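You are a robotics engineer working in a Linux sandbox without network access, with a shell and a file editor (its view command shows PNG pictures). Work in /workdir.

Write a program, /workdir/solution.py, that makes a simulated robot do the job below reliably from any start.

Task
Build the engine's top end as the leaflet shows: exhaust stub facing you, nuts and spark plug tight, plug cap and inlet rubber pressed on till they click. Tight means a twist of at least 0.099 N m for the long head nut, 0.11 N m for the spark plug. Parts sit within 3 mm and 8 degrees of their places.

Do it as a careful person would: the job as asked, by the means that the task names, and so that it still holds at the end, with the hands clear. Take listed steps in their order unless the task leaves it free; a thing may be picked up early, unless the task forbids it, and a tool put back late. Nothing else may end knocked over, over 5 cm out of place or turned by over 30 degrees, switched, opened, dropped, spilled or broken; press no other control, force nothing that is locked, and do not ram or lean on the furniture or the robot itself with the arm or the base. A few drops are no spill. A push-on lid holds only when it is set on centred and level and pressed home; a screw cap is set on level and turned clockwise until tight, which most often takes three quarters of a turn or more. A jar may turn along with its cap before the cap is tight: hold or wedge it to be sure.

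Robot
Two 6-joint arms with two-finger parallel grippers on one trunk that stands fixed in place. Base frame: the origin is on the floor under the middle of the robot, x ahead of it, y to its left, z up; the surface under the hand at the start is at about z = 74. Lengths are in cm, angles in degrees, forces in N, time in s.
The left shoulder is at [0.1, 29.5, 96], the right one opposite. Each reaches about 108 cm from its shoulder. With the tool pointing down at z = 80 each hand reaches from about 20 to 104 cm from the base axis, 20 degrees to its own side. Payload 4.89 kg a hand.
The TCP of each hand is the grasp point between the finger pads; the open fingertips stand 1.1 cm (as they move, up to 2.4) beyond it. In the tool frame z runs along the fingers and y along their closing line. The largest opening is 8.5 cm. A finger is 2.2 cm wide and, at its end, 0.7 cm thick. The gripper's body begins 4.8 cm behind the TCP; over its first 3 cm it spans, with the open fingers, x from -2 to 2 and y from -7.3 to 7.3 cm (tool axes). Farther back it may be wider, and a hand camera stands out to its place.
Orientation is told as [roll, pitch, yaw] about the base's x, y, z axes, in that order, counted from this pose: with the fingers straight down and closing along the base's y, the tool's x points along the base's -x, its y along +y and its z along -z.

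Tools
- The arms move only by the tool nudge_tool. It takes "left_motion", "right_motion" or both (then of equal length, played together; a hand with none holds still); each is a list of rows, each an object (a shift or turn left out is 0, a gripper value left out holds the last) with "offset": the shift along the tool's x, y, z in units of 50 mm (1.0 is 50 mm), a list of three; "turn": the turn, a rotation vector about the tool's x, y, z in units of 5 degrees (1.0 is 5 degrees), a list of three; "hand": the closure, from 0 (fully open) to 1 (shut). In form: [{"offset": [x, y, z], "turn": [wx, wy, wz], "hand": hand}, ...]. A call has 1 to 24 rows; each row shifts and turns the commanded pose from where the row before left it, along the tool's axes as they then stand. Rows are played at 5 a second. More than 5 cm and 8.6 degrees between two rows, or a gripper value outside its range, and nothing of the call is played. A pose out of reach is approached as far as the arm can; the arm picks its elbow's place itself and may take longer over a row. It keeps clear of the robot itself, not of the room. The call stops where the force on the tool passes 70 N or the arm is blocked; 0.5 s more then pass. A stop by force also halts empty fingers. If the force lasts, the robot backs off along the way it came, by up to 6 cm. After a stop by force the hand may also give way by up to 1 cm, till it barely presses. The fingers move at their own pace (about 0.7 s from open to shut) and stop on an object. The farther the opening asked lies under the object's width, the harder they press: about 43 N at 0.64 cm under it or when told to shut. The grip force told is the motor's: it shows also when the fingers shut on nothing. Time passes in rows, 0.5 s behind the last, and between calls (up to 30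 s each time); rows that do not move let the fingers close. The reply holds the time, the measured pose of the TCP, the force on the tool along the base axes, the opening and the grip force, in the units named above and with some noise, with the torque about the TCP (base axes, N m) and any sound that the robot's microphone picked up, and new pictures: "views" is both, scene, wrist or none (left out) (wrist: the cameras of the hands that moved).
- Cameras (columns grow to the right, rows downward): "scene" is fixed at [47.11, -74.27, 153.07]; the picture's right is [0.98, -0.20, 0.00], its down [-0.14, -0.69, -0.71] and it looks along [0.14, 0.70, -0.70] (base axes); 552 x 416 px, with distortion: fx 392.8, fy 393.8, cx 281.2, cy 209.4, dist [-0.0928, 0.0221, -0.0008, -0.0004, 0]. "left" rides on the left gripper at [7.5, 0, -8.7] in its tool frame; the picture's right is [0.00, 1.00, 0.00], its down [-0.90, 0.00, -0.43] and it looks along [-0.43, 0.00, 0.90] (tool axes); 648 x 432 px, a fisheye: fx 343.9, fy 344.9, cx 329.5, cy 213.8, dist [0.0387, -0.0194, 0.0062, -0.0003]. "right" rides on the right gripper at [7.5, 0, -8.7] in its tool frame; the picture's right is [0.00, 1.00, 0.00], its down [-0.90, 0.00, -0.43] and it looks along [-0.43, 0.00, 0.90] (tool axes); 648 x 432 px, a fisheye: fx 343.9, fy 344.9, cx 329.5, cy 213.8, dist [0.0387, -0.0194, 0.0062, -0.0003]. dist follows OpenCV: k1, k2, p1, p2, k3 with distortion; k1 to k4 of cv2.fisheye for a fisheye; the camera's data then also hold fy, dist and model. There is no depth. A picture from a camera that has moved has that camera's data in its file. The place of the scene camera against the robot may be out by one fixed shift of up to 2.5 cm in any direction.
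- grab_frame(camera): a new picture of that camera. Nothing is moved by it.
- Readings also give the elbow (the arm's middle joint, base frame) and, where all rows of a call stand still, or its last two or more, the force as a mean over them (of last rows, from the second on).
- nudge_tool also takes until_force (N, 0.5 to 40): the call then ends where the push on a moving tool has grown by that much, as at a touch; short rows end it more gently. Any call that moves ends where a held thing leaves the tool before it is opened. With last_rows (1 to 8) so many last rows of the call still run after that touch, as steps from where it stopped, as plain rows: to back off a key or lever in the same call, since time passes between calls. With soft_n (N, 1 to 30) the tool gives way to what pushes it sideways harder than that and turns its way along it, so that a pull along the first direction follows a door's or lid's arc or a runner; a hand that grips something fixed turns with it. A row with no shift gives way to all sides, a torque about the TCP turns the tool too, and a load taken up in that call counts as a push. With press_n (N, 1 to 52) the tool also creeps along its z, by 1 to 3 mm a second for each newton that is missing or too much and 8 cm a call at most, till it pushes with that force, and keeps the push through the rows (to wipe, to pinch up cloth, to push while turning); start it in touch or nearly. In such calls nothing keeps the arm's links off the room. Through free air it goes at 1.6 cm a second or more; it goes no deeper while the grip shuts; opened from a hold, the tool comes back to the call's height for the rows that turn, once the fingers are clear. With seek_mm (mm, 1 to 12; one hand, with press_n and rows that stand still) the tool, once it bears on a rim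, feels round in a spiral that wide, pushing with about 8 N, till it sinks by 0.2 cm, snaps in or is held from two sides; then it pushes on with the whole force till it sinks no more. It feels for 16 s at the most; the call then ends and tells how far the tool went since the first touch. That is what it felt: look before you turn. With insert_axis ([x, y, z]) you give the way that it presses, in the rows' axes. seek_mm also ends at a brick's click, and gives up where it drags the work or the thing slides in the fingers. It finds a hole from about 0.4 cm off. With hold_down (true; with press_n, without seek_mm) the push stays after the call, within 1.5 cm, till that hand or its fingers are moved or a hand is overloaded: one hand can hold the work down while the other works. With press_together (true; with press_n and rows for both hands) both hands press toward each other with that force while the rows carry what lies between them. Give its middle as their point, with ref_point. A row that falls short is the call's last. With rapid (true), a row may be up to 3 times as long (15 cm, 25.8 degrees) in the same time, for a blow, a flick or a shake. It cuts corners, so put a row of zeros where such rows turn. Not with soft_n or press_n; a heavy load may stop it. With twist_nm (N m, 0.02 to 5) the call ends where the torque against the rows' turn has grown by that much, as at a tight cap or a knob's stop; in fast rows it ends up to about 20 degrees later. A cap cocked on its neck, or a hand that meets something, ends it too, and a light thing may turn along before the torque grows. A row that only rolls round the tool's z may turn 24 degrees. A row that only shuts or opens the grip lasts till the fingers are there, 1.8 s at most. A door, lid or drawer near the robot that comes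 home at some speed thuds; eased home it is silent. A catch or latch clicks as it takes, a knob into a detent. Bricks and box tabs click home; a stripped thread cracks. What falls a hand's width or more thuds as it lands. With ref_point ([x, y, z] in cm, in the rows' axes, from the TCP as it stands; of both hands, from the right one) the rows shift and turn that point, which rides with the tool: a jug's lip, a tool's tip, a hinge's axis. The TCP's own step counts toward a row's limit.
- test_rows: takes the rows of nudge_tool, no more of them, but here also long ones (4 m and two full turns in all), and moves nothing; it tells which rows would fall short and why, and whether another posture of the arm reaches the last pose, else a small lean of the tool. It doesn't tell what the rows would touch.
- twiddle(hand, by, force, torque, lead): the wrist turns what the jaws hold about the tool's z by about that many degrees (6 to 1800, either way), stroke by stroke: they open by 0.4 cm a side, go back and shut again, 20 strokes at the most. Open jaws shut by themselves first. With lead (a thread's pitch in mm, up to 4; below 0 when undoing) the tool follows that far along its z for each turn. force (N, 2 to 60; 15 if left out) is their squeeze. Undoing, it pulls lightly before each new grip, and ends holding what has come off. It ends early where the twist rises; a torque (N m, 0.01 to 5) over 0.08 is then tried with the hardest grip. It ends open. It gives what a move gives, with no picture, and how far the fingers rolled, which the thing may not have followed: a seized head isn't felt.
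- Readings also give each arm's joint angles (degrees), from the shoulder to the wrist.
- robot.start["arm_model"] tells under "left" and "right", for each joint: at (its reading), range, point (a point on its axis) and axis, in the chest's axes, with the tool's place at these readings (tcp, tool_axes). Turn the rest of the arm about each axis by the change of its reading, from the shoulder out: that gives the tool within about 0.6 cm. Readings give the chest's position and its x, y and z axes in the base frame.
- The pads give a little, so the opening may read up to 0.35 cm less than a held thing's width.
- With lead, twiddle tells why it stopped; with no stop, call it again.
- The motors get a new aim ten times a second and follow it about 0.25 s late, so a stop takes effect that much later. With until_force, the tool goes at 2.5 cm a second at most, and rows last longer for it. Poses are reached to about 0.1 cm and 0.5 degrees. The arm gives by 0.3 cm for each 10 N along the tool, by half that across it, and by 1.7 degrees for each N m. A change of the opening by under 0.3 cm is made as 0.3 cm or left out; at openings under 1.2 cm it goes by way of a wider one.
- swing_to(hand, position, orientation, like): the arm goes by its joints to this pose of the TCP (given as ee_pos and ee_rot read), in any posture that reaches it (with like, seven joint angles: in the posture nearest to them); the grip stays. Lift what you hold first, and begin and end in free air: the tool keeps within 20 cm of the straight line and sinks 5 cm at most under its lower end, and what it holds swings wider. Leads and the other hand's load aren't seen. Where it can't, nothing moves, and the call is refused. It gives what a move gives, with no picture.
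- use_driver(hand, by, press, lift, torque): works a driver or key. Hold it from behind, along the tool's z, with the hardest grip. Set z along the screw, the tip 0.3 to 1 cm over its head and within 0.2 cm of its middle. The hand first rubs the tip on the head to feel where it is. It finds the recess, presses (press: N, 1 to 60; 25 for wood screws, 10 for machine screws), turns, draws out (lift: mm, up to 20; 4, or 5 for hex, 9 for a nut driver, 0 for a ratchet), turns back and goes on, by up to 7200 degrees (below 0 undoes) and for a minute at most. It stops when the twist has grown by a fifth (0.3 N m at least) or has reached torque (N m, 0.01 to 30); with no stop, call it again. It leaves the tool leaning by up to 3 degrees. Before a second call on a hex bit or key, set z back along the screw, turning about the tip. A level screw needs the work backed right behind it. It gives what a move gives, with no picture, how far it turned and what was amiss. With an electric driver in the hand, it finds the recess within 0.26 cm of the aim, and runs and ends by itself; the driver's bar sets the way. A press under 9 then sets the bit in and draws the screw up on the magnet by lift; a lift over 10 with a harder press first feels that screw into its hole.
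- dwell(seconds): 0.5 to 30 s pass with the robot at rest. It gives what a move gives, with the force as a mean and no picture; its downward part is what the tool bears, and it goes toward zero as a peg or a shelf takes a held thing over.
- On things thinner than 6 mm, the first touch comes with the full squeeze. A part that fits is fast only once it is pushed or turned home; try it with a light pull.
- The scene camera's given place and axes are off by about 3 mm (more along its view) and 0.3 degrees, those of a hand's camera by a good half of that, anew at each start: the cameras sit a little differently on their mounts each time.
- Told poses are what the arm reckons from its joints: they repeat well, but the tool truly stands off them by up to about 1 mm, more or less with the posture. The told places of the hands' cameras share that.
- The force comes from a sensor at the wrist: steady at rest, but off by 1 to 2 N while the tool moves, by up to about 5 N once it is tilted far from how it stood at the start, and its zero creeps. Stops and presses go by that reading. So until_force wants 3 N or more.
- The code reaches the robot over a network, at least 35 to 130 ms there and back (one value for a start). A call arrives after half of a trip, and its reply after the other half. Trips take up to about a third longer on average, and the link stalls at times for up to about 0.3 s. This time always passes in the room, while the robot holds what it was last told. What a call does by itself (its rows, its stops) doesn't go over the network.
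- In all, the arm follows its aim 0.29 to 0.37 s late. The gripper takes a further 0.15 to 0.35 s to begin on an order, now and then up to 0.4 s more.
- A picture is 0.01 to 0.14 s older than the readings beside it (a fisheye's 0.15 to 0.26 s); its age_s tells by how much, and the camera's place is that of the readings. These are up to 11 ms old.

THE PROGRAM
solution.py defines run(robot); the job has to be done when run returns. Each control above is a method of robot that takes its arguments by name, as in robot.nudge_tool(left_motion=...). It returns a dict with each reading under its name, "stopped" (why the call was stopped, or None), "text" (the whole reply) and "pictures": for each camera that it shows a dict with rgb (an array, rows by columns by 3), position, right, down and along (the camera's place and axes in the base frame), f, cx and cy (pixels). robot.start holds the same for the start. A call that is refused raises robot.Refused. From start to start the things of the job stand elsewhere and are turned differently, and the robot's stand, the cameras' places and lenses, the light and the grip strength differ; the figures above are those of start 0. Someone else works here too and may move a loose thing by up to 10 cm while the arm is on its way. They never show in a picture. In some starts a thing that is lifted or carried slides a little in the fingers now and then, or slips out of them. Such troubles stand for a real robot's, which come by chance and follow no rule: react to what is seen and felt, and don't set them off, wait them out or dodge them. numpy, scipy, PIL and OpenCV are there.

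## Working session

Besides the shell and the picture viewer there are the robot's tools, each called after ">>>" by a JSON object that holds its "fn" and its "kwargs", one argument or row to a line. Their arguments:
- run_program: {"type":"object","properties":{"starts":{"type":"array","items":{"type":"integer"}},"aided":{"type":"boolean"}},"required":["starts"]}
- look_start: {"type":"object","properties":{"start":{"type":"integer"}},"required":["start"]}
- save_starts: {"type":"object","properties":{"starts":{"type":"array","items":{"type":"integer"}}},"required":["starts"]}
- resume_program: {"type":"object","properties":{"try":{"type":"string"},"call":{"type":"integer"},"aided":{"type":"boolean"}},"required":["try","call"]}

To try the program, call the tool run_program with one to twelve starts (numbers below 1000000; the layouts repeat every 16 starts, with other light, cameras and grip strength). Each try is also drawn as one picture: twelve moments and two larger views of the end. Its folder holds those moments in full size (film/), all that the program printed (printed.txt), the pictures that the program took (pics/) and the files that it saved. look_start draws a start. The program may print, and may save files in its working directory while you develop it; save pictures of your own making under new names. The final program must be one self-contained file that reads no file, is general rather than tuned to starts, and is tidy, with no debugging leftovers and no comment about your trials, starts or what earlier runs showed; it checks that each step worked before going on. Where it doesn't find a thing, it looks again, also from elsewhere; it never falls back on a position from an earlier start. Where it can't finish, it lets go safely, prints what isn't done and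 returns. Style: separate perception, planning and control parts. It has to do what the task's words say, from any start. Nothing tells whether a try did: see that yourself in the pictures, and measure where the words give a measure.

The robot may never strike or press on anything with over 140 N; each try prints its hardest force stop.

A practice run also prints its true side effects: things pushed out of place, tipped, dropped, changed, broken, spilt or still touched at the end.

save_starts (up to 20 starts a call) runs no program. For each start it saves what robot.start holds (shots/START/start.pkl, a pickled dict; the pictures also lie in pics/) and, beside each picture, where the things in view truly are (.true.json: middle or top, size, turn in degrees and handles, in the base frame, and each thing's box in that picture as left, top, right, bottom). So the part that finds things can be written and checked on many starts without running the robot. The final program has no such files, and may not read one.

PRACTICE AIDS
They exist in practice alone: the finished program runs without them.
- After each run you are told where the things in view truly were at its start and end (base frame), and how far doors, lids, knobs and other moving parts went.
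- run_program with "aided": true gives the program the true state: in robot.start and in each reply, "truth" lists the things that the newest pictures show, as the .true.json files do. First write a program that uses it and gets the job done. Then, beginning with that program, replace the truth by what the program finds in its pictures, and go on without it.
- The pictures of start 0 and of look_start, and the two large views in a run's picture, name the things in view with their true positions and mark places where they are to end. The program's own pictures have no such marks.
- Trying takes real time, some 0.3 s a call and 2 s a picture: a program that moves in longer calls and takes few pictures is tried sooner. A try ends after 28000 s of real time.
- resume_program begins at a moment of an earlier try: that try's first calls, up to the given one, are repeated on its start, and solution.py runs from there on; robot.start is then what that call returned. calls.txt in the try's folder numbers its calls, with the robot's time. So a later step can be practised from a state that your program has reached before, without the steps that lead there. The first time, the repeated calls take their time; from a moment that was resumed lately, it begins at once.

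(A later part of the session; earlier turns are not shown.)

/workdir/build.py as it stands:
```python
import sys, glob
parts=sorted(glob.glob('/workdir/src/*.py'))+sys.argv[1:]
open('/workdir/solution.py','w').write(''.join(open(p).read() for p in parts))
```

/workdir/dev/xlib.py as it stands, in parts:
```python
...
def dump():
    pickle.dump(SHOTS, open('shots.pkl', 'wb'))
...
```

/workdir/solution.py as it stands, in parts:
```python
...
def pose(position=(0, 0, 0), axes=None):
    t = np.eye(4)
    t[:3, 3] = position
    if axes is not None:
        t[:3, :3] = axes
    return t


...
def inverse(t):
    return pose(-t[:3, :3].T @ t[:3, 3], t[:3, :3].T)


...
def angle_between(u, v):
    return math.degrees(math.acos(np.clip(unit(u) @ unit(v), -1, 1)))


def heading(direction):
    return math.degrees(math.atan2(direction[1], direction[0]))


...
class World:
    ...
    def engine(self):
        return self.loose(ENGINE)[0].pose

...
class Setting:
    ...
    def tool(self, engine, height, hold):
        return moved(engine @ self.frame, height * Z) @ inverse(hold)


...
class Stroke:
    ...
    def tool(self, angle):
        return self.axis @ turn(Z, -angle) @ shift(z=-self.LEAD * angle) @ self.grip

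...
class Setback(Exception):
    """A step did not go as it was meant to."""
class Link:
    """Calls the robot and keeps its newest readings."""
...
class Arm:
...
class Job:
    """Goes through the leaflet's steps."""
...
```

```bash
            self.take_stock([view for _, view in self.overviews(middle)], middle, [k for k in STOCK if k.height])
        raise Setback(f'no {kind.name} was found')

    def close_up(self, arm, thing):
        """Looks closely at a thing, or for it nearby if it has been moved; gives it as it is now."""
        kind, world, spot = thing.kind, self.world, thing.middle
        world.things.remove(thing)
        for _ in range(3):
            world.things.append(thing)
            try:
                views = self.close_views(arm, thing.middle, 19 if thing.small else 25)
            finally:
                world.things.remove(thing)
            found = detect(kind, Mosaic(views, thing.middle[:2] - 17, thing.middle[:2] + 17, world.table), world, 3)
            found = [other for other in found if is_sure(other)]
            if not found:
                break
            nearest = min(found, key=lambda other: flat_distance(other.middle, thing.middle) - 20 * other.belief)
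            if flat_distance(nearest.middle, thing.middle) < 2.5:
                world.things.append(nearest)
                return nearest
            thing = nearest
        self.blanks.append((kind, spot))
        raise Setback(f'the {kind.name} is not where it seemed to be')
EOF
cat > src/h_job.py <<'EOF'


# ======================================================================================
# Control: handling one part
# ======================================================================================

def heard_click(reply):
    return any(word in line for line in reply['text'].splitlines() if line.startswith('heard') for word in ('snap', 'click'))


class Handler:
    """Takes parts up, sets them on the crankcase and puts them down."""

    def __init__(self, crew):
        self.crew, self.world = crew, crew.world

    def come_to(self, arm, tool, back, slack=0.35):
        """Brings the open fingers from above down to a pose; draws back if they meet something."""
        way = way_out(tool, back)
        arm.settle(moved(way[2], 1.2 * back))
        for _ in range(2):
            if not arm.slide(way[2], tool, step=0.35, until_force=5)['stopped'] or gap(arm.tool, tool)[0] < slack:
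                return
        arm.slide(*way[2:])
        raise Setback('the fingers met something on their way down')

    def pick(self, arm, thing, grips):
        """Takes a thing in the first of the grips that the hand can get to, and lifts it."""
        grips = [grip for grip in grips if grip.opening == grips[0].opening]
        grip = grips[self.crew.travel(arm, (way_out(grip.tool, grip.back)[-1] for grip in grips), grips[0].opening)]
        fit = fit_again(thing, arm.look(), self.world)
        if fit.support < 0.55 * thing.support:
            raise Setback(f'the {thing.kind.name} has moved')
        tool = fit.pose @ inverse(thing.pose) @ grip.tool
        self.come_to(arm, tool, grip.back)
        arm.set_width(HANDLES[thing.kind].squeeze if grip.direct else grip.width - 0.4)
        arm.wait()
        if not arm.grips(grip.width):
            arm.set_width(grip.opening)
            arm.slide(*way_out(tool, grip.back)[2:])
            raise Setback(f'the fingers missed the {thing.kind.name}')
        self.world.things.remove(thing)
        arm.load = Load(thing.kind, moved(grip.hold, apply(inverse(arm.tool), tool[:3, 3]) * [1, 0, 1]), arm.width)
        arm.slide(*way_out(arm.aim, grip.back)[1:])
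        self.check_hold(arm, arm.look())

    def check_hold(self, arm, view):
        """Finds how the part lies in the fingers now."""
        load = arm.load
        if not arm.grips(load.width):
            raise Setback(f'the {load.kind.name} slipped out')
        load.hold = fit_held(load.kind, view, load.hold).pose

    def aim_at(self, arm, place):
        """Brings the held part right above its place; gives the setting and the crankcase as seen from there."""
        load = arm.load
        for _ in range(3):
            settings = settings_for(self.crew.planners(arm), place, self.world.engine, load.hold, load.width, arm.joints)
            hovers = (setting.tool(self.world.engine, place.entry + HOVER, load.hold) for setting in settings)
            setting = settings[self.crew.travel(arm, hovers)]
            view, planned = arm.look(), load.hold
            self.check_hold(arm, view)
            engine = fit_engine([view], self.world, [(load.kind.shape, view.tool @ load.hold)]).pose
            distance, angle = gap(planned, load.hold)
            if distance < 0.3 and angle < 4:
                arm.settle(setting.tool(engine, place.entry + 0.3, load.hold))
                return setting, engine
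        raise Setback(f'the {load.kind.name} keeps sliding in the fingers')

    def lower(self, arm, place, engine):
        """Lowers the held part along its guide, feeling for the way where it catches; tells whether it clicked."""
        def height():
            return (inverse(engine) @ arm.tool @ arm.load.hold)[2, 3]
        replies, caught = [], None
        for _ in range(8):
            entering = height() > place.entry - 0.5
            goal = max(place.release, place.entry - 0.8) if entering else place.release
            replies.append(arm.slide(moved(arm.aim, (goal - height()) * Z), step=0.15 if entering else 0.4,
                                     until_force=4 if entering else 6))
            if replies[-1]['stopped'] and height() > place.release + place.slack:
                if caught is not None and caught - height() < 0.15:
                    replies.append(arm.press(8, 4, seek_mm=3))
                caught = height()
            if not arm.grips(arm.load.width):
                raise Setback(f'the {place.kind.name} slipped out')
            if height() < place.release + place.slack:
                return any(map(heard_click, replies))
        arm.slide(moved(arm.aim, (place.entry + HOVER - height()) * Z), step=0.5)
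        raise Setback(f'the {place.kind.name} does not go on')

    def let_go(self, arm, opening, back):
        arm.set_width(opening)
        arm.load = None
        arm.slide(moved(arm.aim, 5 * back), step=1.0)

    def put_down(self, arm, suits=None):
        """Sets the held part on a free spot, if it can in a pose that `suits`; gives the thing."""
        load, world = arm.load, self.world
        opening = min(load.width + 1.2, FULL_OPENING)
        planner = self.crew.planner(arm, (load.width, opening), world.things, world.table - 0.3)
        options = []
        for spot in free_spots(world, arm.tool[:3, 3], np.ptp(load.kind.shape.box, axis=0).max() / 2)[:40:4]:
            rests = rests_in_hand(load.kind, load.hold, spot)
            rooms, postures = rooms_along(planner, [way_out(rest @ inverse(load.hold), Z) for rest in rests])
            options += [rests[i] for i in np.argsort([Planner.length(arm.joints, q) for q in postures[:, -1]]) if rooms[i].min() > 0]
        options = [rest for rest in options[:36:3] if suits and suits(Thing(load.kind, rest))][:2] + options
        rest = options[self.crew.travel(arm, (way_out(rest @ inverse(load.hold), Z)[-1] for rest in options))]
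        arm.slide(moved(rest @ inverse(load.hold), 1.0 * Z))
        arm.slide(moved(arm.aim, -1.4 * Z), step=0.15, until_force=4)
        thing = Thing(load.kind, arm.tool @ load.hold)
        self.let_go(arm, opening, Z)
        world.things.append(thing)
        return thing


# ======================================================================================
# Control: pressing and screwing a part home
# ======================================================================================

class Fastener:
    """Presses and screws home the parts that sit in their places."""

    PUSHES = (15, 30, 50)
    TIGHT = 0.16

    def __init__(self, crew, handler):
        self.crew, self.world, self.handler = crew, crew.world, handler

    def best_arm(self, plan):
        """The arm for which `plan` gives the cheapest options, and those options."""
        plans = [(options[0].cost, arm.side, arm, options) for arm in self.crew.arms for options in [plan(arm)] if options]
        if not plans:
            raise Setback('neither hand gets to the part')
        return min(plans)[2:]

    def come_to(self, arm, options, tool_of, opening, slack=0.35):
        """Brings the fingers to the first option that they can get to; gives it and the shift seen from there."""
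        ways = (way_out(tool_of(option), option.back)[-1] for option in options)
        option = options[self.crew.travel(arm, ways, opening)]
        seen = fit_engine([arm.look()], self.world).pose @ inverse(self.world.engine)
        self.handler.come_to(arm, seen @ tool_of(option), option.back, slack)
        return option, seen

    def press_in_hand(self, arm, forces):
        """Presses the held part on, harder each time, until it clicks."""
        return any(heard_click(arm.press(force)) for force in forces)

    def press_on_top(self, thing):
        """Presses on a part's top with the fingertips, harder each time, until it clicks."""
        arm, pushes = self.best_arm(lambda arm: pushes_for(self.crew.planners(arm, [thing]), thing, arm.joints))
        push, _ = self.come_to(arm, pushes, lambda push: push.tool, pushes[0].opening, slack=2.0)
        arm.slide(moved(arm.aim, -2.0 * Z), step=0.2, until_force=4)
        clicked = self.press_in_hand(arm, self.PUSHES)
        arm.slide(moved(arm.aim, 5 * Z))
        return clicked

    def press_dowel(self, thing):
        """Takes a dowel by the end that stands out of the deck and presses it into its seat."""
        arm, grips = self.best_arm(lambda arm: clear_grips(self.crew.planners(arm, [thing]), seated_grips(thing), arm.joints))
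        grips = [grip for grip in grips if grip.opening == grips[0].opening]
        grip, _ = self.come_to(arm, grips, lambda grip: grip.tool, grips[0].opening)
        arm.set_width(0)
        gripped = arm.grips(grip.width)
        if gripped:
            self.press_in_hand(arm, (15, 40))
        self.handler.let_go(arm, grip.opening, grip.back)
        if not gripped:
            raise Setback('the dowel is not at the deck')

    def screw(self, thing):
        """Turns a part down its thread, stroke by stroke, until it is tight."""
        flats, height = SPANNERS[thing.kind]
        opening = flats * 2 / math.sqrt(3) + 0.9
        arm, strokes = self.best_arm(lambda arm: strokes_for(self.crew.planners(arm, [thing])((flats, opening), False),
                                                             thing.pose, height, flats, arm.joints))
        stroke, seen = self.come_to(arm, strokes, lambda stroke: stroke.tool(0), opening)
        stroke = replace(stroke, axis=seen @ stroke.axis)
        try:
            self.turn_until_tight(arm, stroke, flats, opening)
        finally:
            self.handler.let_go(arm, opening, Z)

    def turn_until_tight(self, arm, stroke, flats, opening):
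        angle = 0.0
        for _ in range(60):
            if angle > stroke.sweep - 25:
                arm.play([{'hand': arm.closure(opening)}] + arm.rows(stroke.tools(angle, 0, 8.3)))
                arm.trim()
                angle = 0.0
            arm.set_width(0)
            if not arm.grips(1.08 * flats):
                raise Setback('the fingers missed the flats')
            stopped = arm.play(arm.rows(stroke.tools(angle, stroke.sweep, 6)), twist_nm=0.1)['stopped']
            angle = stroke.angle_of(arm.tool)
            if stopped and self.tighten(arm, stroke, opening):
                return
            angle = stroke.angle_of(arm.tool)
        raise Setback('the thread does not take hold')

    def tighten(self, arm, stroke, opening):
        """Turns on in small steps and measures the torque at rest; tells whether the part is tight."""
        angle = stroke.angle_of(arm.tool)
        start = angle - 60 * (angle > stroke.sweep - 40 and angle > 55)
        arm.play([{'hand': arm.closure(opening)}] + arm.rows(stroke.tools(angle, start, 8.3)))
        axis = stroke.axis[:3, 3]
        slack = arm.twist(axis)
        arm.set_width(0)
        for angle in np.arange(start + 5, min(start + 41, stroke.sweep + 5), 5):
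            arm.play(arm.rows([stroke.tool(angle)]))
            twist = arm.twist(axis) - slack
            if twist > self.TIGHT:
                arm.play(arm.rows([stroke.tool(angle + 3)]))
                return True
            if twist < 0.04 and angle > start + 19:
                break
        return False


# ======================================================================================
# The job
# ======================================================================================

class Job:
    """Goes through the leaflet's steps."""

    ATTEMPTS = 7

    def __init__(self, robot):
        self.world = World(TABLE)
        self.crew = Crew(Link(robot), self.world)
        self.scout = Scout(self.crew)
        self.handler = Handler(self.crew)
        self.fastener = Fastener(self.crew, self.handler)
        self.steps = list(LEAFLET_STEPS)

    def run(self):
        try:
            self.scout.begin()
            while self.steps:
                self.install(self.steps[0])
                self.steps.pop(0)
            print('The top end is built.')
        except Setback as setback:
            print(f'Stopped: {setback}. Not done: {", ".join(place.kind.name for place in self.steps)}.')
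        for arm in self.crew.arms:
            with contextlib.suppress(Setback):
                self.crew.park(arm)

    def install(self, place):
        for _ in range(self.ATTEMPTS):
            try:
                arm = self.fetch(place)
                self.set_on(arm, place)
                return
            except Setback as setback:
                print(f'{place.kind.name}: {setback}')
                self.free_hands()
        raise Setback(f'the {place.kind.name} could not be fitted')

    def free_hands(self):
        """Puts down what a hand holds; a part that has slipped out is looked for below the hand."""
        for arm in self.crew.arms:
            load = arm.load
            if load and arm.grips(load.width):
                self.handler.put_down(arm)
            elif load:
                arm.load = None
                below = apply(arm.tool @ load.hold, (0, 0, 0))
                self.world.things.append(Thing(load.kind, pose((*below[:2], self.world.floor(below)))))
                arm.slide(moved(arm.aim, 3 * Z))

    def plan(self, thing, place):
        """The better arm for a thing, its grips, and whether they bring the thing straight to its place."""
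        plans = []
        for arm in self.crew.arms:
            planners = self.crew.planners(arm, [thing])
            grips = clear_grips(planners, grips_of(thing, float(self.world.floor(thing.middle))), arm.joints)
            direct = direct_grips(planners, grips, place, self.world.engine, arm.joints)
            if grips:
                plans.append((not direct, (direct or grips)[0].cost, arm.side, arm, direct or grips))
        if not plans:
            arm = min(self.crew.arms, key=lambda arm: flat_distance(arm.kinematics.points[0], thing.middle))
            return arm, [], False
        indirect, _, _, arm, grips = min(plans)
        return arm, grips, not indirect

    def fetch(self, place):
        """Takes up a part for this place, after moving it if it lies awkwardly; gives the arm that holds it."""
        thing = self.scout.candidates(place.kind)[0]
        for _ in range(3):
            thing = self.scout.close_up(self.plan(thing, place)[0], thing)
            arm, grips, direct = self.plan(thing, place)
            if not grips:
                thing.contrast = 0.0
                raise Setback(f'neither hand gets to the {thing.kind.name}')
            self.handler.pick(arm, thing, grips)
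            if direct:
                return arm
            thing = self.handler.put_down(arm, lambda thing: self.plan(thing, place)[2])
        raise Setback(f'the {thing.kind.name} can only be held in the wrong way')

    def set_on(self, arm, place):
        kind = place.kind
        setting, engine = self.handler.aim_at(arm, place)
        clicked = self.handler.lower(arm, place, engine)
        if kind in (RUBBER, CAP) and not clicked:
            clicked = self.fastener.press_in_hand(arm, (8, 15))
        self.handler.let_go(arm, setting.opening, setting.back)
        fit = fit_on_engine(place, setting.frame, [arm.look()], self.world)
        thing = Thing(kind, self.world.engine @ moved(setting.frame, place.seat * Z), fitted=True)
        self.world.things.append(thing)
        if kind in (RUBBER, CAP) and not clicked:
            self.fastener.press_on_top(thing)
        if kind is DOWEL:
            self.fastener.press_dowel(thing)
        if kind in SPANNERS:
            self.fastener.screw(thing)


def run(robot):
    Job(robot).run()
EOF
python3 - <<'EOF'
def sub(path, old, new, count=1):
    s=open(path).read()
    assert old in s, (path, old)
    open(path,'w').write(s.replace(old,new,count))
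sub('/workdir/src/a_geometry.py','import functools','import contextlib\nimport functools')
sub('/workdir/src/c_fit.py','''        self.camera, self.tool, self.width = camera, tool, round(width, 1)
        self.eye = camera[:3, 3]
''','''        self.tool, self.width = tool, round(width, 1)
        self.camera, self.eye = camera, camera[:3, 3]
''')
sub('/workdir/src/c_fit.py','''    def project(self, points):''','''    def seat(self, mount):
        """Puts the camera at a newly measured pose in the tool frame."""
        self.camera = self.tool @ mount
        self.eye = self.camera[:3, 3]

    def project(self, points):''')
sub('/workdir/src/d_find.py','''def fit_again(''','''def is_sure(thing):
    """Whether a find from close views can be trusted."""
    return thing.support > 0.45 and thing.belief > 0.1


def fit_again(''')
sub('/workdir/src/b_shapes.py','''    seat: float      # here it is home

    @property
    def home(self):
        return shift(*self.spot, self.seat)
''','''    seat: float      # here it is home
    slack: float     # this much above `release` it is as good as down
''')
s=open('/workdir/src/b_shapes.py').read()
s=s[:s.index('LEAFLET_STEPS')]+'''LEAFLET_STEPS = [Place(RUBBER, SPIGOT, SPIGOT_TOP, SPIGOT_FOOT, SPIGOT_FOOT, 0.75),
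                 *(Place(DOWEL, stud, STUD_TOP, 14.7, 13.3, 0.5) for stud in DOWEL_STUDS),
                 Place(GREEN, MIDDLE, STUD_TOP, PISTON_TOP + 0.45, DECK, 0.5),
                 Place(BARREL, MIDDLE, STUD_TOP, 13.9, 14.0, 0.5),
                 Place(COPPER, MIDDLE, STUD_TOP, 21.15, 20.8, 0.3),
                 Place(HEAD, MIDDLE, STUD_TOP, 20.9, 21.0, 0.4),
                 *(Place(WASHER, stud, STUD_TOP, 22.65, 22.2, 0.35) for stud in STUDS),
                 *(Place(NUT, stud, STUD_TOP, 22.9, 22.4, 0.45) for stud in STUDS),
                 Place(PLUG, MIDDLE, 23.56, 22.6, 22.36, 0.65),
                 Place(CAP, MIDDLE, 28.26, 25.0, 25.0, 1.5)]
'''
open('/workdir/src/b_shapes.py','w').write(s)
s=open('/workdir/src/e_plan3_grasp.py').read()
a=s.index('@dataclass\nclass Stroke'); b=s.index('def load_spheres')
s=s[:a]+'''def seated_grips(thing):
    """Grips on the end of a seated dowel, whose stud passes beside the hand."""
    width = HANDLES[DOWEL].width
    return [Grip(thing.pose, pinch(thing.pose @ turn(Z, yaw) @ shift(z=1.55), lean, 0.5, width), width, abs(abs(lean) - 26) / 60)
            for yaw in range(0, 360, 15) for lean in both_ways((22, 30, 40))]


def pushes_for(planner_for, thing, joints):
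    """Tool poses with the fingertips just above a part's top, the best first."""
    width = 2.2 if thing.kind is RUBBER else 0.0
    top = thing.pose @ shift(z=thing.kind.height + 1.5)
    options = [Grip(thing.pose, top @ turn(Z, yaw) @ DOWN @ turn(Y, lean) @ shift(x=0.8 * np.sign(lean), z=-fingertip(width)),
                    width, abs(lean) / 15, opening=width, back=Z) for yaw in range(0, 360, 30) for lean in both_ways((0, 8, 16, 25))]
    ways = [[moved(push.tool, -1.8 * Z)] + way_out(push.tool, Z) for push in options]
    rooms, postures = rooms_along(planner_for((width,), False), ways)
    return sorted((replace(push, cost=push.cost + strain(posture[-1]) + Planner.length(joints, posture[-1]) / 1000)
                   for push, room, posture in zip(options, rooms, postures) if room.min() > 0), key=lambda push: push.cost)


SPANNERS = {NUT: (1.3, 1.8), PLUG: (2.1, 1.7)}  # the width across flats, and how far above the seat the fingers end


@dataclass
class Stroke:
    """The way of the fingers clockwise round a screwed part, by `sweep`."""
    axis: np.ndarray  # the part's frame at the stroke's start
    grip: np.ndarray  # the tool in that frame
    sweep: float
    cost: float
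    back = Z
    LEAD = 0.125 / 360

    def tool(self, angle):
        return self.axis @ turn(Z, -angle) @ shift(z=-self.LEAD * angle) @ self.grip

    def tools(self, start, end, step):
        return [self.tool(angle) for angle in np.linspace(start, end, math.ceil(abs(end - start) / step) + 1)[1:]]

    def angle_of(self, tool):
        return wrap(-heading((inverse(self.axis) @ tool @ inverse(self.grip))[:3, 0]) - 60) + 60


def strokes_for(planner, seat, height, width, joints):
    """The strokes that can turn a part whose seat is at this pose, the best first."""
    options = [Stroke(seat @ turn(Z, start), pinch(shift(z=height + 0.8), lean, 0.8, width), sweep, abs(lean) / 40 + (120 - sweep) / 60)
               for lean in both_ways((0, 8, 14, 22, 30)) for sweep in (120, 90, 60) for start in range(0, 360, 15)]
    ways = [[stroke.tool(share * (stroke.sweep + 8)) for share in np.linspace(1, 0, 9)] + way_out(stroke.tool(0), Z)[3:]
            for stroke in options]
    rooms, postures = rooms_along(planner, ways)
    return sorted((replace(stroke, cost=stroke.cost + 2 * max(0, 0.4 - room.min()) + 1.5 * max(map(strain, posture[:9]))
                           + Planner.length(joints, posture[-1]) / 1000)
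                   for stroke, room, posture in zip(options, rooms, postures) if room.min() > 0), key=lambda stroke: stroke.cost)


'''+s[b:]
open('/workdir/src/e_plan3_grasp.py','w').write(s)
EOF
cat > dev/t_plan.py <<'EOF'
import time
exec(open('/workdir/dev/lib.py').read())
KINDS={k.name:k for k in STOCK}
class FakeRobot:
    class Refused(Exception): pass
    def __init__(self,s): self.start=pickle.load(open(f'/workdir/shots/{s}/start.pkl','rb'))
def job_for(s):
    j=Job(FakeRobot(s))
    j.world.things=[Thing(KINDS[n],p) for n,p in pickle.load(open(f'/tmp/world{s}.pkl','rb'))]
    return j
if __name__=='__main__':
  for s in map(int,sys.argv[1:]):
    j=job_for(s); w=j.world; out=[]; T0=time.time()
    for place in LEAFLET_STEPS:
        c=w.loose(place.kind)
        if not c: out.append(place.kind.name[:4]+':none'); continue
        t=c[0]; t0=time.time(); arm,grips,direct=j.plan(t,place)
        txt=f"{place.kind.name[:6]}:{arm.side[0]}"+('%.1f/%d'%(grips[0].cost,angle_between(grips[0].tool[:3,2],-Z)) if grips else 'NOGRIP')+('' if direct else ' INDIRECT')
        w.things.remove(t); f=Thing(place.kind,w.engine@shift(*place.spot,place.seat),fitted=True); w.things.append(f)
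        try:
            if place.kind is DOWEL: a,o=j.fastener.best_arm(lambda arm: clear_grips(j.crew.planners(arm,[f]),seated_grips(f),arm.joints)); txt+=f'+{a.side[0]}%.1f'%o[0].cost
            if place.kind in (RUBBER,CAP): a,o=j.fastener.best_arm(lambda arm: pushes_for(j.crew.planners(arm,[f]),f,arm.joints)); txt+=f'+{a.side[0]}%.1f'%o[0].cost
            if place.kind in SPANNERS:
                fl,h=SPANNERS[place.kind]; a,o=j.fastener.best_arm(lambda arm: strokes_for(j.crew.planners(arm,[f])((fl,fl*1.155+.9),False),f.pose,h,fl,arm.joints)); txt+=f'+{a.side[0]}%.1f/%d/%d'%(o[0].cost,angle_between(o[0].grip[:3,2],-Z),o[0].sweep)
        except Setback: txt+='+FAIL'
        out.append(txt)
    print(s,'%.0fs'%(time.time()-T0),' '.join(out),flush=True)
EOF
ls /tmp/world*; export OMP_NUM_THREADS=1; timeout 500 python3 dev/t_plan.py 16 5
```

```text
/tmp/world1.pkl
/tmp/world10.pkl
/tmp/world12.pkl
/tmp/world14.pkl
/tmp/world16.pkl
/tmp/world18.pkl
/tmp/world20.pkl
/tmp/world23.pkl
/tmp/world25.pkl
/tmp/world27.pkl
/tmp/world3.pkl
/tmp/world5.pkl
/tmp/world6.pkl
/tmp/world8.pkl
16 85s inlet :r0.1/0+l0.1 dowel:r1.1/29+l0.9 dowel:r1.1/24+r0.9 green :l0.9/0 barrel:l0.1/0 copper:l1.0/0 head:l0.1/0 washer:r0.8/0 washer:r0.8/0 washer:r0.8/0 washer:r0.8/0 head n:r0.2/29+l0.0/0/120 head n:l0.3/29+l0.1/0/120 head n:r0.7/39+l0.1/0/120 head n:r0.3/29+l0.0/0/120 spark :l1.4/30 INDIRECT+l0.5/0/120 plug c:r0.3/30+l0.1
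5 25s inlet :r0.3/15+r0.5 dowel:lNOGRIP INDIRECT+l0.9 dowel:r1.3/24+r1.5 green :l1.3/0 barrel:l0.4/9 copper:lNOGRIP INDIRECT head:l0.3/19 washer:r2.6/0 washer:r0.3/0 INDIRECT washer:r0.2/0 INDIRECT washer:r1.7/0 head n:r0.2/29+l0.3/7/120 head n:r1.2/15 INDIRECT+r1.4/29/90 head n:r0.4/30+l1.1/29/120 head n:rNOGRIP INDIRECT+r0.6/21/120 spark :r0.2/29+l1.4/29/120 plug c:r0.5/19+l1.6
```

```bash
cd /workdir && git add -A >/dev/null 2>&1; git commit -qm "job skeleton" ; cat > dev/trace.py <<'EOF'


# ---- dev tracing (never part of the final program)
import pickle, time as _time, traceback
np.set_printoptions(precision=2, suppress=True, linewidth=200)
_LOG = open('log.txt', 'w'); _S = {'n': 0, 'views': 0, 'link': None, 'job': None}
def log(*a):
    t = _S['link'].readings.get('time', 0) if _S['link'] else 0
    print('%4d %6.1f' % (_S['n'], t), *a, file=_LOG, flush=True)
def _short(r):
    t = r['text']
    keep = [l for l in t.split('\n') if not any(l.startswith(k) for k in ('left', 'right', 'chest', 'time', 'stops'))]
    return ' | '.join(keep).replace("the force on the tool changed by as much as was asked; the commanded pose now lies on the row's line, as far along as the tool got", 'TOUCH')[:260]
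_call = Link.call
def call(self, name, **kw):
    _S['link'] = self; r = _call(self, name, **kw); _S['n'] += 1
    side = 'left' if 'left_motion' in kw else 'right' if 'right_motion' in kw else None
    txt = _short(r) if name != 'grab_frame' else ''
    if side and (len(kw) > 1 or txt or any('hand' in row for row in kw[side + '_motion'])):
        log('   .', side[0], len(kw[side + '_motion']), {k: v for k, v in kw.items() if k not in (side + '_motion', 'insert_axis')} or '', np.array(r[side + '_ee_pos']), 'w', r[side + '_width'], 'g', r[side + '_grasp_force'], 'F', np.array(r[side + '_contact_force']), 'Tz', r[side + '_wrist_torque'][2], txt)
    elif 'heard' in txt: log('   .', name, txt)
    if name == 'grab_frame': _S['pic'] = r['pictures'][kw['camera']]
    return r
Link.call = call
_look = Arm.look
def look(self):
    v = _look(self); _S['views'] += 1; v.n = _S['views']; p = _S['pic']
    d = dict(jpg=cv2.imencode('.png', np.asarray(p['rgb'], np.uint8))[1], f=p['f'], fy=p['fy'], cx=p['cx'], cy=p['cy'], dist=p['dist'], camera=v.camera, tool=v.tool, width=v.width, side=self.side)
    if _S['job']: d['world'] = [(t.kind.name, t.pose, t.fitted) for t in _S['job'].world.things]
    if self.load: d['load'] = self.load.kind.name, self.load.hold
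    with open('views.pkl', 'ab') as f: pickle.dump(d, f)
    return v
Arm.look = look
def _pose(p): return '%s z%s y%.0f' % (p[:3, 3], p[:3, 2], heading(p[:3, 0]))
def _wrap(owner, name, after=None, before=None):
    f = owner[name] if isinstance(owner, dict) else getattr(owner, name)
    def g(*a, **k):
        if before: log(before(*a, **k))
        r = f(*a, **k)
        if after: log(after(r, *a, **k))
        return r
    if isinstance(owner, dict): owner[name] = g
    else: setattr(owner, name, g)
_G = globals()
_wrap(_G, 'detect', lambda r, kind, m, *a: 'detect %s v%s: ' % (kind.name, [v.n for v in m.views][-2:]) + '; '.join('%s c%.2f s%.2f%s' % (t.middle, t.contrast, t.support, ' z%.2f' % t.pose[2, 2] if kind.radius else '') for t in r))
_wrap(_G, 'fit_again', lambda r, t, v, w: 'again v%d s%.2f/%.2f d%s' % (v.n, r.support, t.support, r.pose[:3, 3] - t.pose[:3, 3]))
_wrap(_G, 'fit_held', lambda r, k, v, h: 'held v%d s%.2f n%d d%s a%.1f' % (v.n, r.support, r.count, r.pose[:3, 3] - h[:3, 3], angle_between(r.pose[:3, 2], h[:3, 2])))
_wrap(_G, 'fit_engine', lambda r, vs, w, *a: 'engine v%d s%.2f n%d d%s y%.2f' % (vs[-1].n, r.support, r.count, r.pose[:3, 3] - w.engine[:3, 3], heading(r.pose[:3, 0])))
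_wrap(_G, 'fit_on_engine', lambda r, p, f, vs, w: 'ON v%d %s s%.2f n%d off%s lean%.1f' % (vs[-1].n, p.kind.name, r.support, r.count, r.pose[:3, 3] - (*p.spot, p.seat), angle_between(r.pose[:3, 2], Z)))
_wrap(Job, 'plan', lambda r, j, t, p: 'plan %s %s' % (r[0].side, ('cost %.2f lean %.0f open %.1f direct %s' % (r[1][0].cost, angle_between(r[1][0].tool[:3, 2], -Z), r[1][0].opening, r[2])) if r[1] else 'NONE'))
_wrap(Job, 'install', before=lambda j, p: '==== %s %s' % (p.kind.name, p.spot))
_wrap(Handler, 'aim_at', lambda r, h, arm, p: 'aimed lean %.0f err %s' % (angle_between(arm.tool[:3, 2], -Z), (inverse(r[1]) @ arm.tool @ arm.load.hold)[:3, 3] - (*p.spot, p.entry + .3)))
_wrap(Handler, 'lower', lambda r, h, arm, p, e: 'lowered %s click %s' % ((inverse(e) @ arm.tool @ arm.load.hold)[:3, 3] - (*p.spot, 0), r))
_wrap(Handler, 'put_down', lambda r, *a: 'put down ' + _pose(r.pose))
_wrap(Arm, 'twist', lambda r, *a: 'twist %.3f' % r)
for _n in ('press_on_top', 'press_dowel', 'screw', 'tighten'): _wrap(Fastener, _n, lambda r, *a, n=_n: 'done %s %s' % (n, r), lambda *a, n=_n: '-- ' + n)
_init = Setback.__init__
def _setback(self, *a): _init(self, *a); log('SETBACK', *a)
Setback.__init__ = _setback
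def run(robot):
    t0 = _time.time(); job = _S['job'] = Job(robot)
    try: job.run()
    except Exception: log(traceback.format_exc()); print(traceback.format_exc()[-700:])
    print('calls', _S['n'], 'views', _S['views'], 'real %.0f cpu %.0f' % (_time.time() - t0, _time.process_time()))
EOF
python3 build.py dev/trace.py && python3 -m py_compile solution.py && echo ok
```

```text
okbash: git: command not found
```

>>> {"fn": "run_program", "kwargs": {
  "starts": [0]
}}

```text
start 0: the program ran to its end; ended at 1641 s after 605 calls; force stops 0; side effects: none; picture: runs/018_start0/film.png
truly, at the start (base frame, cm): green base gasket middle [76.5, 23.3, 75.8], turned -76.0 degrees; copper head gasket middle [73.1, 36.9, 75.8], turned -76.0 degrees; cylinder barrel middle [54.4, 16.9, 77.4], turned -113.0 degrees; cylinder head middle [55.7, 35.2, 75.3], turned 46.0 degrees; dowel sleeve middle [78.3, -27.1, 75.7], turned 19.0 degrees; dowel sleeve middle [45.9, -21.7, 74.8], turned 155.0 degrees; head washer middle [67.4, -27.7, 75.8], turned -82.0 degrees; head washer middle [68.2, -33.2, 75.8], turned -82.0 degrees; head washer middle [69.0, -38.6, 75.8], turned -82.0 degrees; head washer middle [69.8, -44.1, 75.8], turned -82.0 degrees; long head nut middle [50.8, -21.2, 74.6], turned 38.0 degrees; long head nut middle [78.8, -5.7, 74.6], turned -177.0 degrees; long head nut middle [56.9, -8.5, 74.6], turned 151.0 degrees; long head nut middle [83.3, -4.0, 74.6], turned 151.0 degrees; spark plug middle [60.9, 2.5, 75.0], turned 165.0 degrees; red plug cap middle [59.4, -40.5, 75.9], turned -47.0 degrees
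truly, at the end (base frame, cm): green base gasket middle [69.6, 3.0, 87.9], turned -90.0 degrees; copper head gasket middle [73.1, 36.9, 75.8], turned -76.0 degrees; cylinder barrel middle [68.3, 3.0, 91.4], turned -90.0 degrees; cylinder head middle [55.7, 35.2, 75.3], turned 46.0 degrees; head washer middle [67.4, -27.7, 75.8], turned -82.0 degrees; head washer middle [68.2, -33.2, 75.8], turned -82.0 degrees; head washer middle [69.0, -38.6, 75.8], turned -82.0 degrees; head washer middle [69.8, -44.1, 75.8], turned -82.0 degrees; long head nut middle [50.8, -21.2, 74.6], turned 38.0 degrees; long head nut middle [78.8, -5.7, 74.6], turned -177.0 degrees; long head nut middle [56.9, -8.5, 74.6], turned 151.0 degrees; long head nut middle [83.3, -4.0, 74.6], turned 151.0 degrees; spark plug middle [60.9, 2.5, 75.0], turned 165.0 degrees; red plug cap middle [59.8, -40.3, 75.9], turned 28.0 degrees; inlet rubber middle [69.5, -6.8, 87.5], turned -87.0 degrees
dowel: the right arm did not get through (None)
dowel: the dowel is not where it seemed to be
dowel: the right arm did not get through (None)
dowel: the dowel is not where it seemed to be
green gasket: the right arm did not get through (None)
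copper gasket: the copper gasket is not where it seemed to be
copper gasket: no copper gasket was found
copper gasket: no copper gasket was found
copper gasket: no copper gasket was found
copper gasket: no copper gasket was found
copper gasket: no copper gasket was found
copper gasket: no copper gasket was found
Stopped: the copper gasket could not be fitted. Not done: copper gasket, head, washer, washer, washer, washer, head nut, head nut, head nut, head nut, spark plug, plug cap.
calls 605 views 167 real 1772 cpu 576
```

```bash
cd /workdir && ls runs/018_start0 && grep -v '   \. ' runs/018_start0/log.txt | cut -c1-200 | head -120
```

```text
calls.txt
film
film.png
log.txt
pics
printed.txt
solution.py
views.pkl
   4    2.4 detect crankcase v[1, 2]: [69.19  2.65 74.  ] c0.28 s0.60
  30   47.2 detect crankcase v[9, 10]: [69.4   2.93 73.96] c0.24 s0.66; [77.44 34.17 74.  ] c0.16 s0.20
  30   47.2 detect leaflet v[9, 10]: [91.36  1.81 74.  ] c0.17 s0.61; [74.81 59.29 74.  ] c0.08 s0.68
  30   47.2 detect washer board v[9, 10]: [ 68.52 -36.04  73.96] c0.77 s0.91; [32.55 38.69 74.  ] c0.29 s0.30
  30   47.2 detect gasket rack v[9, 10]: [74.82 30.08 73.93] c0.49 s0.73; [ 62.83 -38.39  74.  ] c0.41 s0.24
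  30   47.2 detect barrel v[9, 10]: [55.61 16.36 77.33] c0.38 s0.96
  30   47.2 detect head v[9, 10]: [55.74 35.17 75.19] c0.42 s0.81; [72.1  37.26 76.17] c0.19 s0.29
  30   47.2 detect green gasket v[9, 10]: [76.5  23.27 75.77] c0.57 s0.87
  30   47.2 detect copper gasket v[9, 10]: [73.72 37.26 74.99] c0.23 s0.31
  30   47.2 detect inlet rubber v[9, 10]: [ 62.46 -16.03  75.46] c0.58 s0.90 z1.00; [35.89 47.65 75.22] c0.15 s0.52 z0.27; [ 42.77 -56.88  75.3 ] c0.15 s0.52 z0.14; [61.68  0.19 75.8 ] c0.16 s0.28 z-0
  30   47.2 detect plug cap v[9, 10]: [ 59.22 -40.36  75.91] c0.68 s0.80 z-0.00
  30   47.2 detect head nut v[9, 10]: [83.31 -3.94 74.66] c0.47 s0.73 z0.00; [56.79 -8.42 74.67] c0.44 s0.69 z0.00; [78.77 -5.51 74.65] c0.38 s0.72 z-0.00; [ 50.62 -21.18  74.66] c0.37 s0.71 z0.00; [8
  30   47.2 detect spark plug v[9, 10]: [60.8   2.58 75.07] c0.40 s0.64 z0.00; [101.29  22.8   75.05] c0.44 s0.32 z0.00
  30   47.2 detect washer v[9, 10]: [ 69.72 -43.91  75.8 ] c0.31 s0.75; [ 67.36 -27.59  75.8 ] c0.27 s0.84; [ 68.15 -33.03  75.8 ] c0.26 s0.83; [ 68.93 -38.46  75.8 ] c0.27 s0.74; [ 63.57 -10.88  75.8
  30   47.2 detect dowel v[9, 10]: [ 78.3  -26.92  75.71] c0.56 s0.78 z1.00; [ 45.83 -21.8   74.8 ] c0.51 s0.62 z1.00; [73.43 -7.05 75.37] c0.18 s0.77 z0.00; [36.34 47.4  74.59] c0.19 s0.45 z0.00; [ 3
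  30   47.2 ==== inlet rubber (0.0, -9.82)
  30   47.2 plan right cost 0.13 lean 0 open 5.0 direct True
  36   88.8 detect inlet rubber v[11, 12]: [ 62.54 -16.08  75.52] c0.64 s0.79 z1.00; [ 43.97 -11.65  75.8 ] c0.46 s0.48 z0.00
  36   88.8 plan right cost 0.06 lean 0 open 5.0 direct True
  39  100.9 again v13 s0.78/0.79 d[ 0.  0. -0.]
  46  110.9 held v14 s0.46 n195 d[-0.24 -0.01  0.24] a0.9
  50  120.9 held v15 s0.42 n195 d[ 0.01  0.   -0.  ] a0.1
  50  120.9 engine v15 s0.60 n707 d[-0.05  0.24  0.  ] y0.12
  51  123.5 aimed lean 1 err [-0.09  0.06  0.01]
  54  132.8 lowered [ 0.17 -0.04 11.8 ] click True
  58  137.4 engine v16 s0.62 n735 d[-0.03  0.22  0.  ] y0.12
  58  137.4 ON v16 inlet rubber s0.80 n304 off[-0.02  0.01  0.1 ] lean0.7
  58  137.4 ==== dowel (-2.9, 2.9)
  58  137.4 plan right cost 0.94 lean 24 open 2.5 direct True
  64  152.2 detect dowel v[17, 18]: [ 78.32 -26.99  75.72] c0.46 s0.90 z1.00
  64  152.2 plan right cost 0.94 lean 24 open 2.5 direct True
  67  159.7 again v19 s0.67/0.90 d[-0.01 -0.01 -0.  ]
  74  169.7 held v20 s0.92 n60 d[ 0.01 -0.   -0.  ] a0.1
  78  179.4 held v21 s0.69 n59 d[-0.01 -0.   -0.  ] a0.2
  78  179.4 engine v21 s0.74 n624 d[-0.02  0.17  0.  ] y0.21
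  79  181.0 aimed lean 24 err [-0.08  0.02 -0.03]
  81  188.5 lowered [-0.03  0.01 14.69] click False
  85  193.1 engine v22 s0.61 n689 d[-0.01  0.18  0.  ] y0.04
  85  193.1 ON v22 dowel s0.65 n46 off[ 0.05 -0.04  0.74] lean0.3
  85  193.1 -- press_dowel
  88  201.3 engine v23 s0.64 n679 d[-0.   0.2  0. ] y0.10
  95  216.2 done press_dowel None
  95  216.2 ==== dowel (2.9, -2.9)
  95  216.2 plan right cost 1.16 lean 24 open 2.5 direct True
  96  225.4 SETBACK the right arm did not get through (None)
  96  225.4 plan right NONE
 103  244.3 detect dowel v[24, 25]: 
 103  244.3 SETBACK the dowel is not where it seemed to be
 103  244.3 plan right cost 0.85 lean 30 open 2.5 direct True
 110  265.0 detect dowel v[26, 27]: [31.19 64.93 74.59] c0.27 s0.78 z0.00; [31.56 57.43 74.59] c0.17 s0.43 z-0.00
 114  274.3 SETBACK the right arm did not get through (None)
 114  274.3 plan right cost 1.00 lean 30 open 2.5 direct True
 121  294.6 detect dowel v[29, 30]: [ 33.99 -44.57  74.95] c0.29 s0.69 z0.07; [ 44.54 -41.93  75.53] c0.26 s0.45 z0.17; [ 28.08 -57.59  75.25] c0.19 s0.59 z0.49
 127  309.6 detect dowel v[31, 32]: [ 16.29 -56.19  74.59] c0.31 s0.46 z0.00; [ 36.15 -51.75  74.9 ] c0.17 s0.67 z0.20
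 133  321.4 detect dowel v[33, 34]: [ 33.79 -35.9   74.59] c0.31 s0.75 z0.00; [ 20.45 -54.9   74.59] c0.42 s0.54 z0.00; [ 45.05 -42.07  74.59] c0.22 s0.67 z0.00
 133  321.4 SETBACK the dowel is not where it seemed to be
 160  379.4 detect barrel v[41, 42]: [55.6  16.36 77.36] c0.46 s0.96; [57.15 35.98 77.39] c0.24 s0.22
 160  379.4 detect head v[41, 42]: [55.73 35.14 75.25] c0.43 s0.73; [ 38.38 -61.78  75.28] c0.07 s0.16
 160  379.4 detect green gasket v[41, 42]: [76.48 23.26 75.79] c0.58 s0.89; [72.54 46.98 74.1 ] c0.06 s0.08
 160  379.4 detect copper gasket v[41, 42]: [73.13 36.87 75.8 ] c0.18 s0.66
 160  379.4 detect inlet rubber v[41, 42]: [43.93 47.51 76.15] c0.15 s0.62 z0.18
 160  379.4 detect plug cap v[41, 42]: [ 59.62 -40.16  75.93] c0.69 s0.78 z0.00
 160  379.4 detect head nut v[41, 42]: [56.79 -8.41 74.66] c0.54 s0.74 z0.00; [ 50.61 -21.17  74.68] c0.50 s0.80 z0.00; [83.31 -3.88 74.66] c0.59 s0.65 z0.00; [78.71 -5.52 74.63] c0.46 s0.71 z-0.00; [
 160  379.4 detect spark plug v[41, 42]: [60.83  2.52 75.08] c0.40 s0.67 z0.00; [101.53  22.77  75.05] c0.15 s0.44 z0.00; [ 43.23 -62.08  75.05] c0.11 s0.27 z-0.00
 160  379.4 detect washer v[41, 42]: [ 68.12 -33.1   75.78] c0.31 s0.87; [ 67.31 -27.64  75.78] c0.30 s0.88; [ 68.87 -38.53  75.79] c0.26 s0.83; [ 69.66 -43.99  75.79] c0.29 s0.73; [ 74.56 -10.69  74.
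 160  379.4 detect dowel v[41, 42]: [ 45.8  -21.58  74.79] c0.42 s0.80 z1.00; [57.02 47.56 74.75] c0.33 s0.80 z0.19; [51.21 47.5  74.99] c0.30 s0.83 z0.22; [45.35 46.13 74.59] c0.32 s0.69 z0.00
 160  379.4 plan right cost 1.20 lean 24 open 2.5 direct True
 166  420.1 detect dowel v[43, 44]: [ 45.85 -21.59  74.81] c0.49 s0.86 z1.00; [ 28.45 -23.52  74.59] c0.36 s0.47 z0.00; [ 40.25 -37.83  73.95] c0.20 s0.68 z-0.52
 166  420.1 plan right cost 1.14 lean 24 open 2.5 direct True
 169  429.7 again v45 s0.93/0.86 d[ 0.   -0.01 -0.  ]
 176  440.1 held v46 s0.80 n64 d[-0.03 -0.01  0.  ] a0.5
 179  447.2 held v47 s0.45 n64 d[ 0.  0. -0.] a0.2
 179  447.2 engine v47 s0.73 n575 d[-0.08  0.2   0.  ] y0.25
 181  450.0 aimed lean 23 err [-0.08  0.1  -0.01]
 184  458.8 lowered [-0.01  0.02 14.76] click False
 188  463.6 engine v48 s0.55 n601 d[-0.05  0.24  0.  ] y0.41
 188  463.6 ON v48 dowel s0.62 n48 off[-0.02 -0.02  1.24] lean1.2
 188  463.6 -- press_dowel
 191  472.7 engine v49 s0.52 n578 d[-0.08  0.22  0.  ] y0.34
 200  490.1 done press_dowel None
 200  490.1 ==== green gasket (0.0, 0.0)
 200  490.1 plan left cost 0.97 lean 0 open 3.6 direct True
 202  498.0 SETBACK the right arm did not get through (None)
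 228  549.2 detect barrel v[56, 57]: [55.6  16.34 77.37] c0.50 s0.89; [57.65 33.79 77.4 ] c0.34 s0.22
 228  549.2 detect head v[56, 57]: [55.71 35.1  75.23] c0.54 s0.76; [34.07 54.45 75.28] c0.09 s0.19
 228  549.2 detect green gasket v[56, 57]: [76.52 23.21 75.78] c0.58 s0.95
 228  549.2 detect copper gasket v[56, 57]: [73.15 36.79 75.78] c0.29 s0.56
 228  549.2 detect inlet rubber v[56, 57]: [ 34.8  -36.1   75.42] c0.17 s0.64 z0.32; [60.99  1.3  75.81] c0.16 s0.31 z0.00
 228  549.2 detect plug cap v[56, 57]: [ 59.7  -40.29  75.93] c0.68 s0.85 z-0.00
 228  549.2 detect head nut v[56, 57]: [56.85 -8.53 74.65] c0.52 s0.86 z-0.00; [ 50.67 -21.25  74.65] c0.45 s0.85 z-0.00; [83.25 -4.12 74.65] c0.46 s0.74 z-0.00; [78.78 -5.83 74.64] c0.40 s0.64 z-0.00
 228  549.2 detect spark plug v[56, 57]: [60.8   2.43 75.07] c0.39 s0.70 z0.00; [31.35 52.59 74.67] c0.34 s0.37 z-0.42; [103.26 -18.05  75.05] c0.11 s0.40 z-0.00; [42.45 53.68 75.05] c0.11 s0.34 z-0.0
 228  549.2 detect washer v[56, 57]: [ 69.74 -44.04  75.78] c0.33 s0.79; [ 67.38 -27.73  75.78] c0.31 s0.84; [ 68.94 -38.61  75.79] c0.29 s0.82; [ 68.13 -33.17  75.8 ] c0.28 s0.79; [ 74.61 -11.19  74.
 228  549.2 detect dowel v[56, 57]: [ 44.26 -49.33  74.59] c0.28 s0.75 z-0.00; [35.97 48.08 74.59] c0.29 s0.43 z0.00; [ 44.67 -34.78  75.41] c0.24 s0.47 z0.13; [ 32.8  -22.04  74.59] c0.24 s0.42 z-0.0
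 228  549.2 plan left cost 0.99 lean 0 open 3.6 direct True
 235  584.1 detect green gasket v[58, 59]: [76.5  23.22 75.77] c0.61 s0.98
 235  584.1 plan left cost 0.91 lean 0 open 3.6 direct True
 239  592.6 again v60 s0.98/0.98 d[-0.01  0.    0.  ]
 246  602.4 held v61 s0.85 n206 d[-0.02  0.   -0.  ] a0.4
 249  609.3 held v62 s0.83 n206 d[-0.  0. -0.] a0.4
 249  609.3 engine v62 s0.63 n471 d[ 0.03  0.   -0.  ] y-0.04
 250  611.1 aimed lean 1 err [-0.14  0.06 -0.03]
 252  616.4 lowered [-0.13 -0.05 19.12] click False
 256  621.0 engine v63 s0.68 n803 d[ 0.  0. -0.] y-0.08
 256  621.0 ON v63 green gasket s0.93 n199 off[0.1  0.02 0.  ] lean0.4
 256  621.0 ==== barrel (0.0, 0.0)
 256  621.0 plan left cost 0.06 lean 0 open 4.2 direct True
 263  638.5 detect barrel v[64, 65]: [55.57 16.38 77.41] c0.31 s0.96; [54.5  28.57 77.4 ] c0.12 s0.21; [63.25 23.29 77.4 ] c0.07 s0.10
 263  638.5 plan left cost 0.06 lean 0 open 4.2 direct True
 266  644.2 again v66 s0.92/0.96 d[ 0.04 -0.01  0.  ]
 273  654.3 held v67 s0.62 n341 d[-0.04 -0.02 -0.  ] a0.3
 276  662.9 held v68 s0.64 n342 d[-0.01 -0.01  0.  ] a0.2
 276  662.9 engine v68 s0.82 n160 d[ 0.09 -0.07 -0.  ] y-0.03
 277  664.7 aimed lean 1 err [-0.12  0.03  0.02]
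 279  672.8 lowered [-0.03  0.03 14.07] click False
 283  677.4 engine v69 s0.73 n258 d[-0.02 -0.02 -0.  ] y-0.10
 283  677.4 ON v69 barrel s0.80 n419 off[0.04 0.04 0.1 ] lean0.0
 283  677.4 ==== copper gasket (0.0, 0.0)
 283  677.4 plan left cost 0.94 lean 0 open 3.3 direct True
 289  692.2 detect copper gasket v[70, 71]: [73.14 36.88 75.78] c0.07 s0.27
 289  692.2 SETBACK the copper gasket is not where it seemed to be
```

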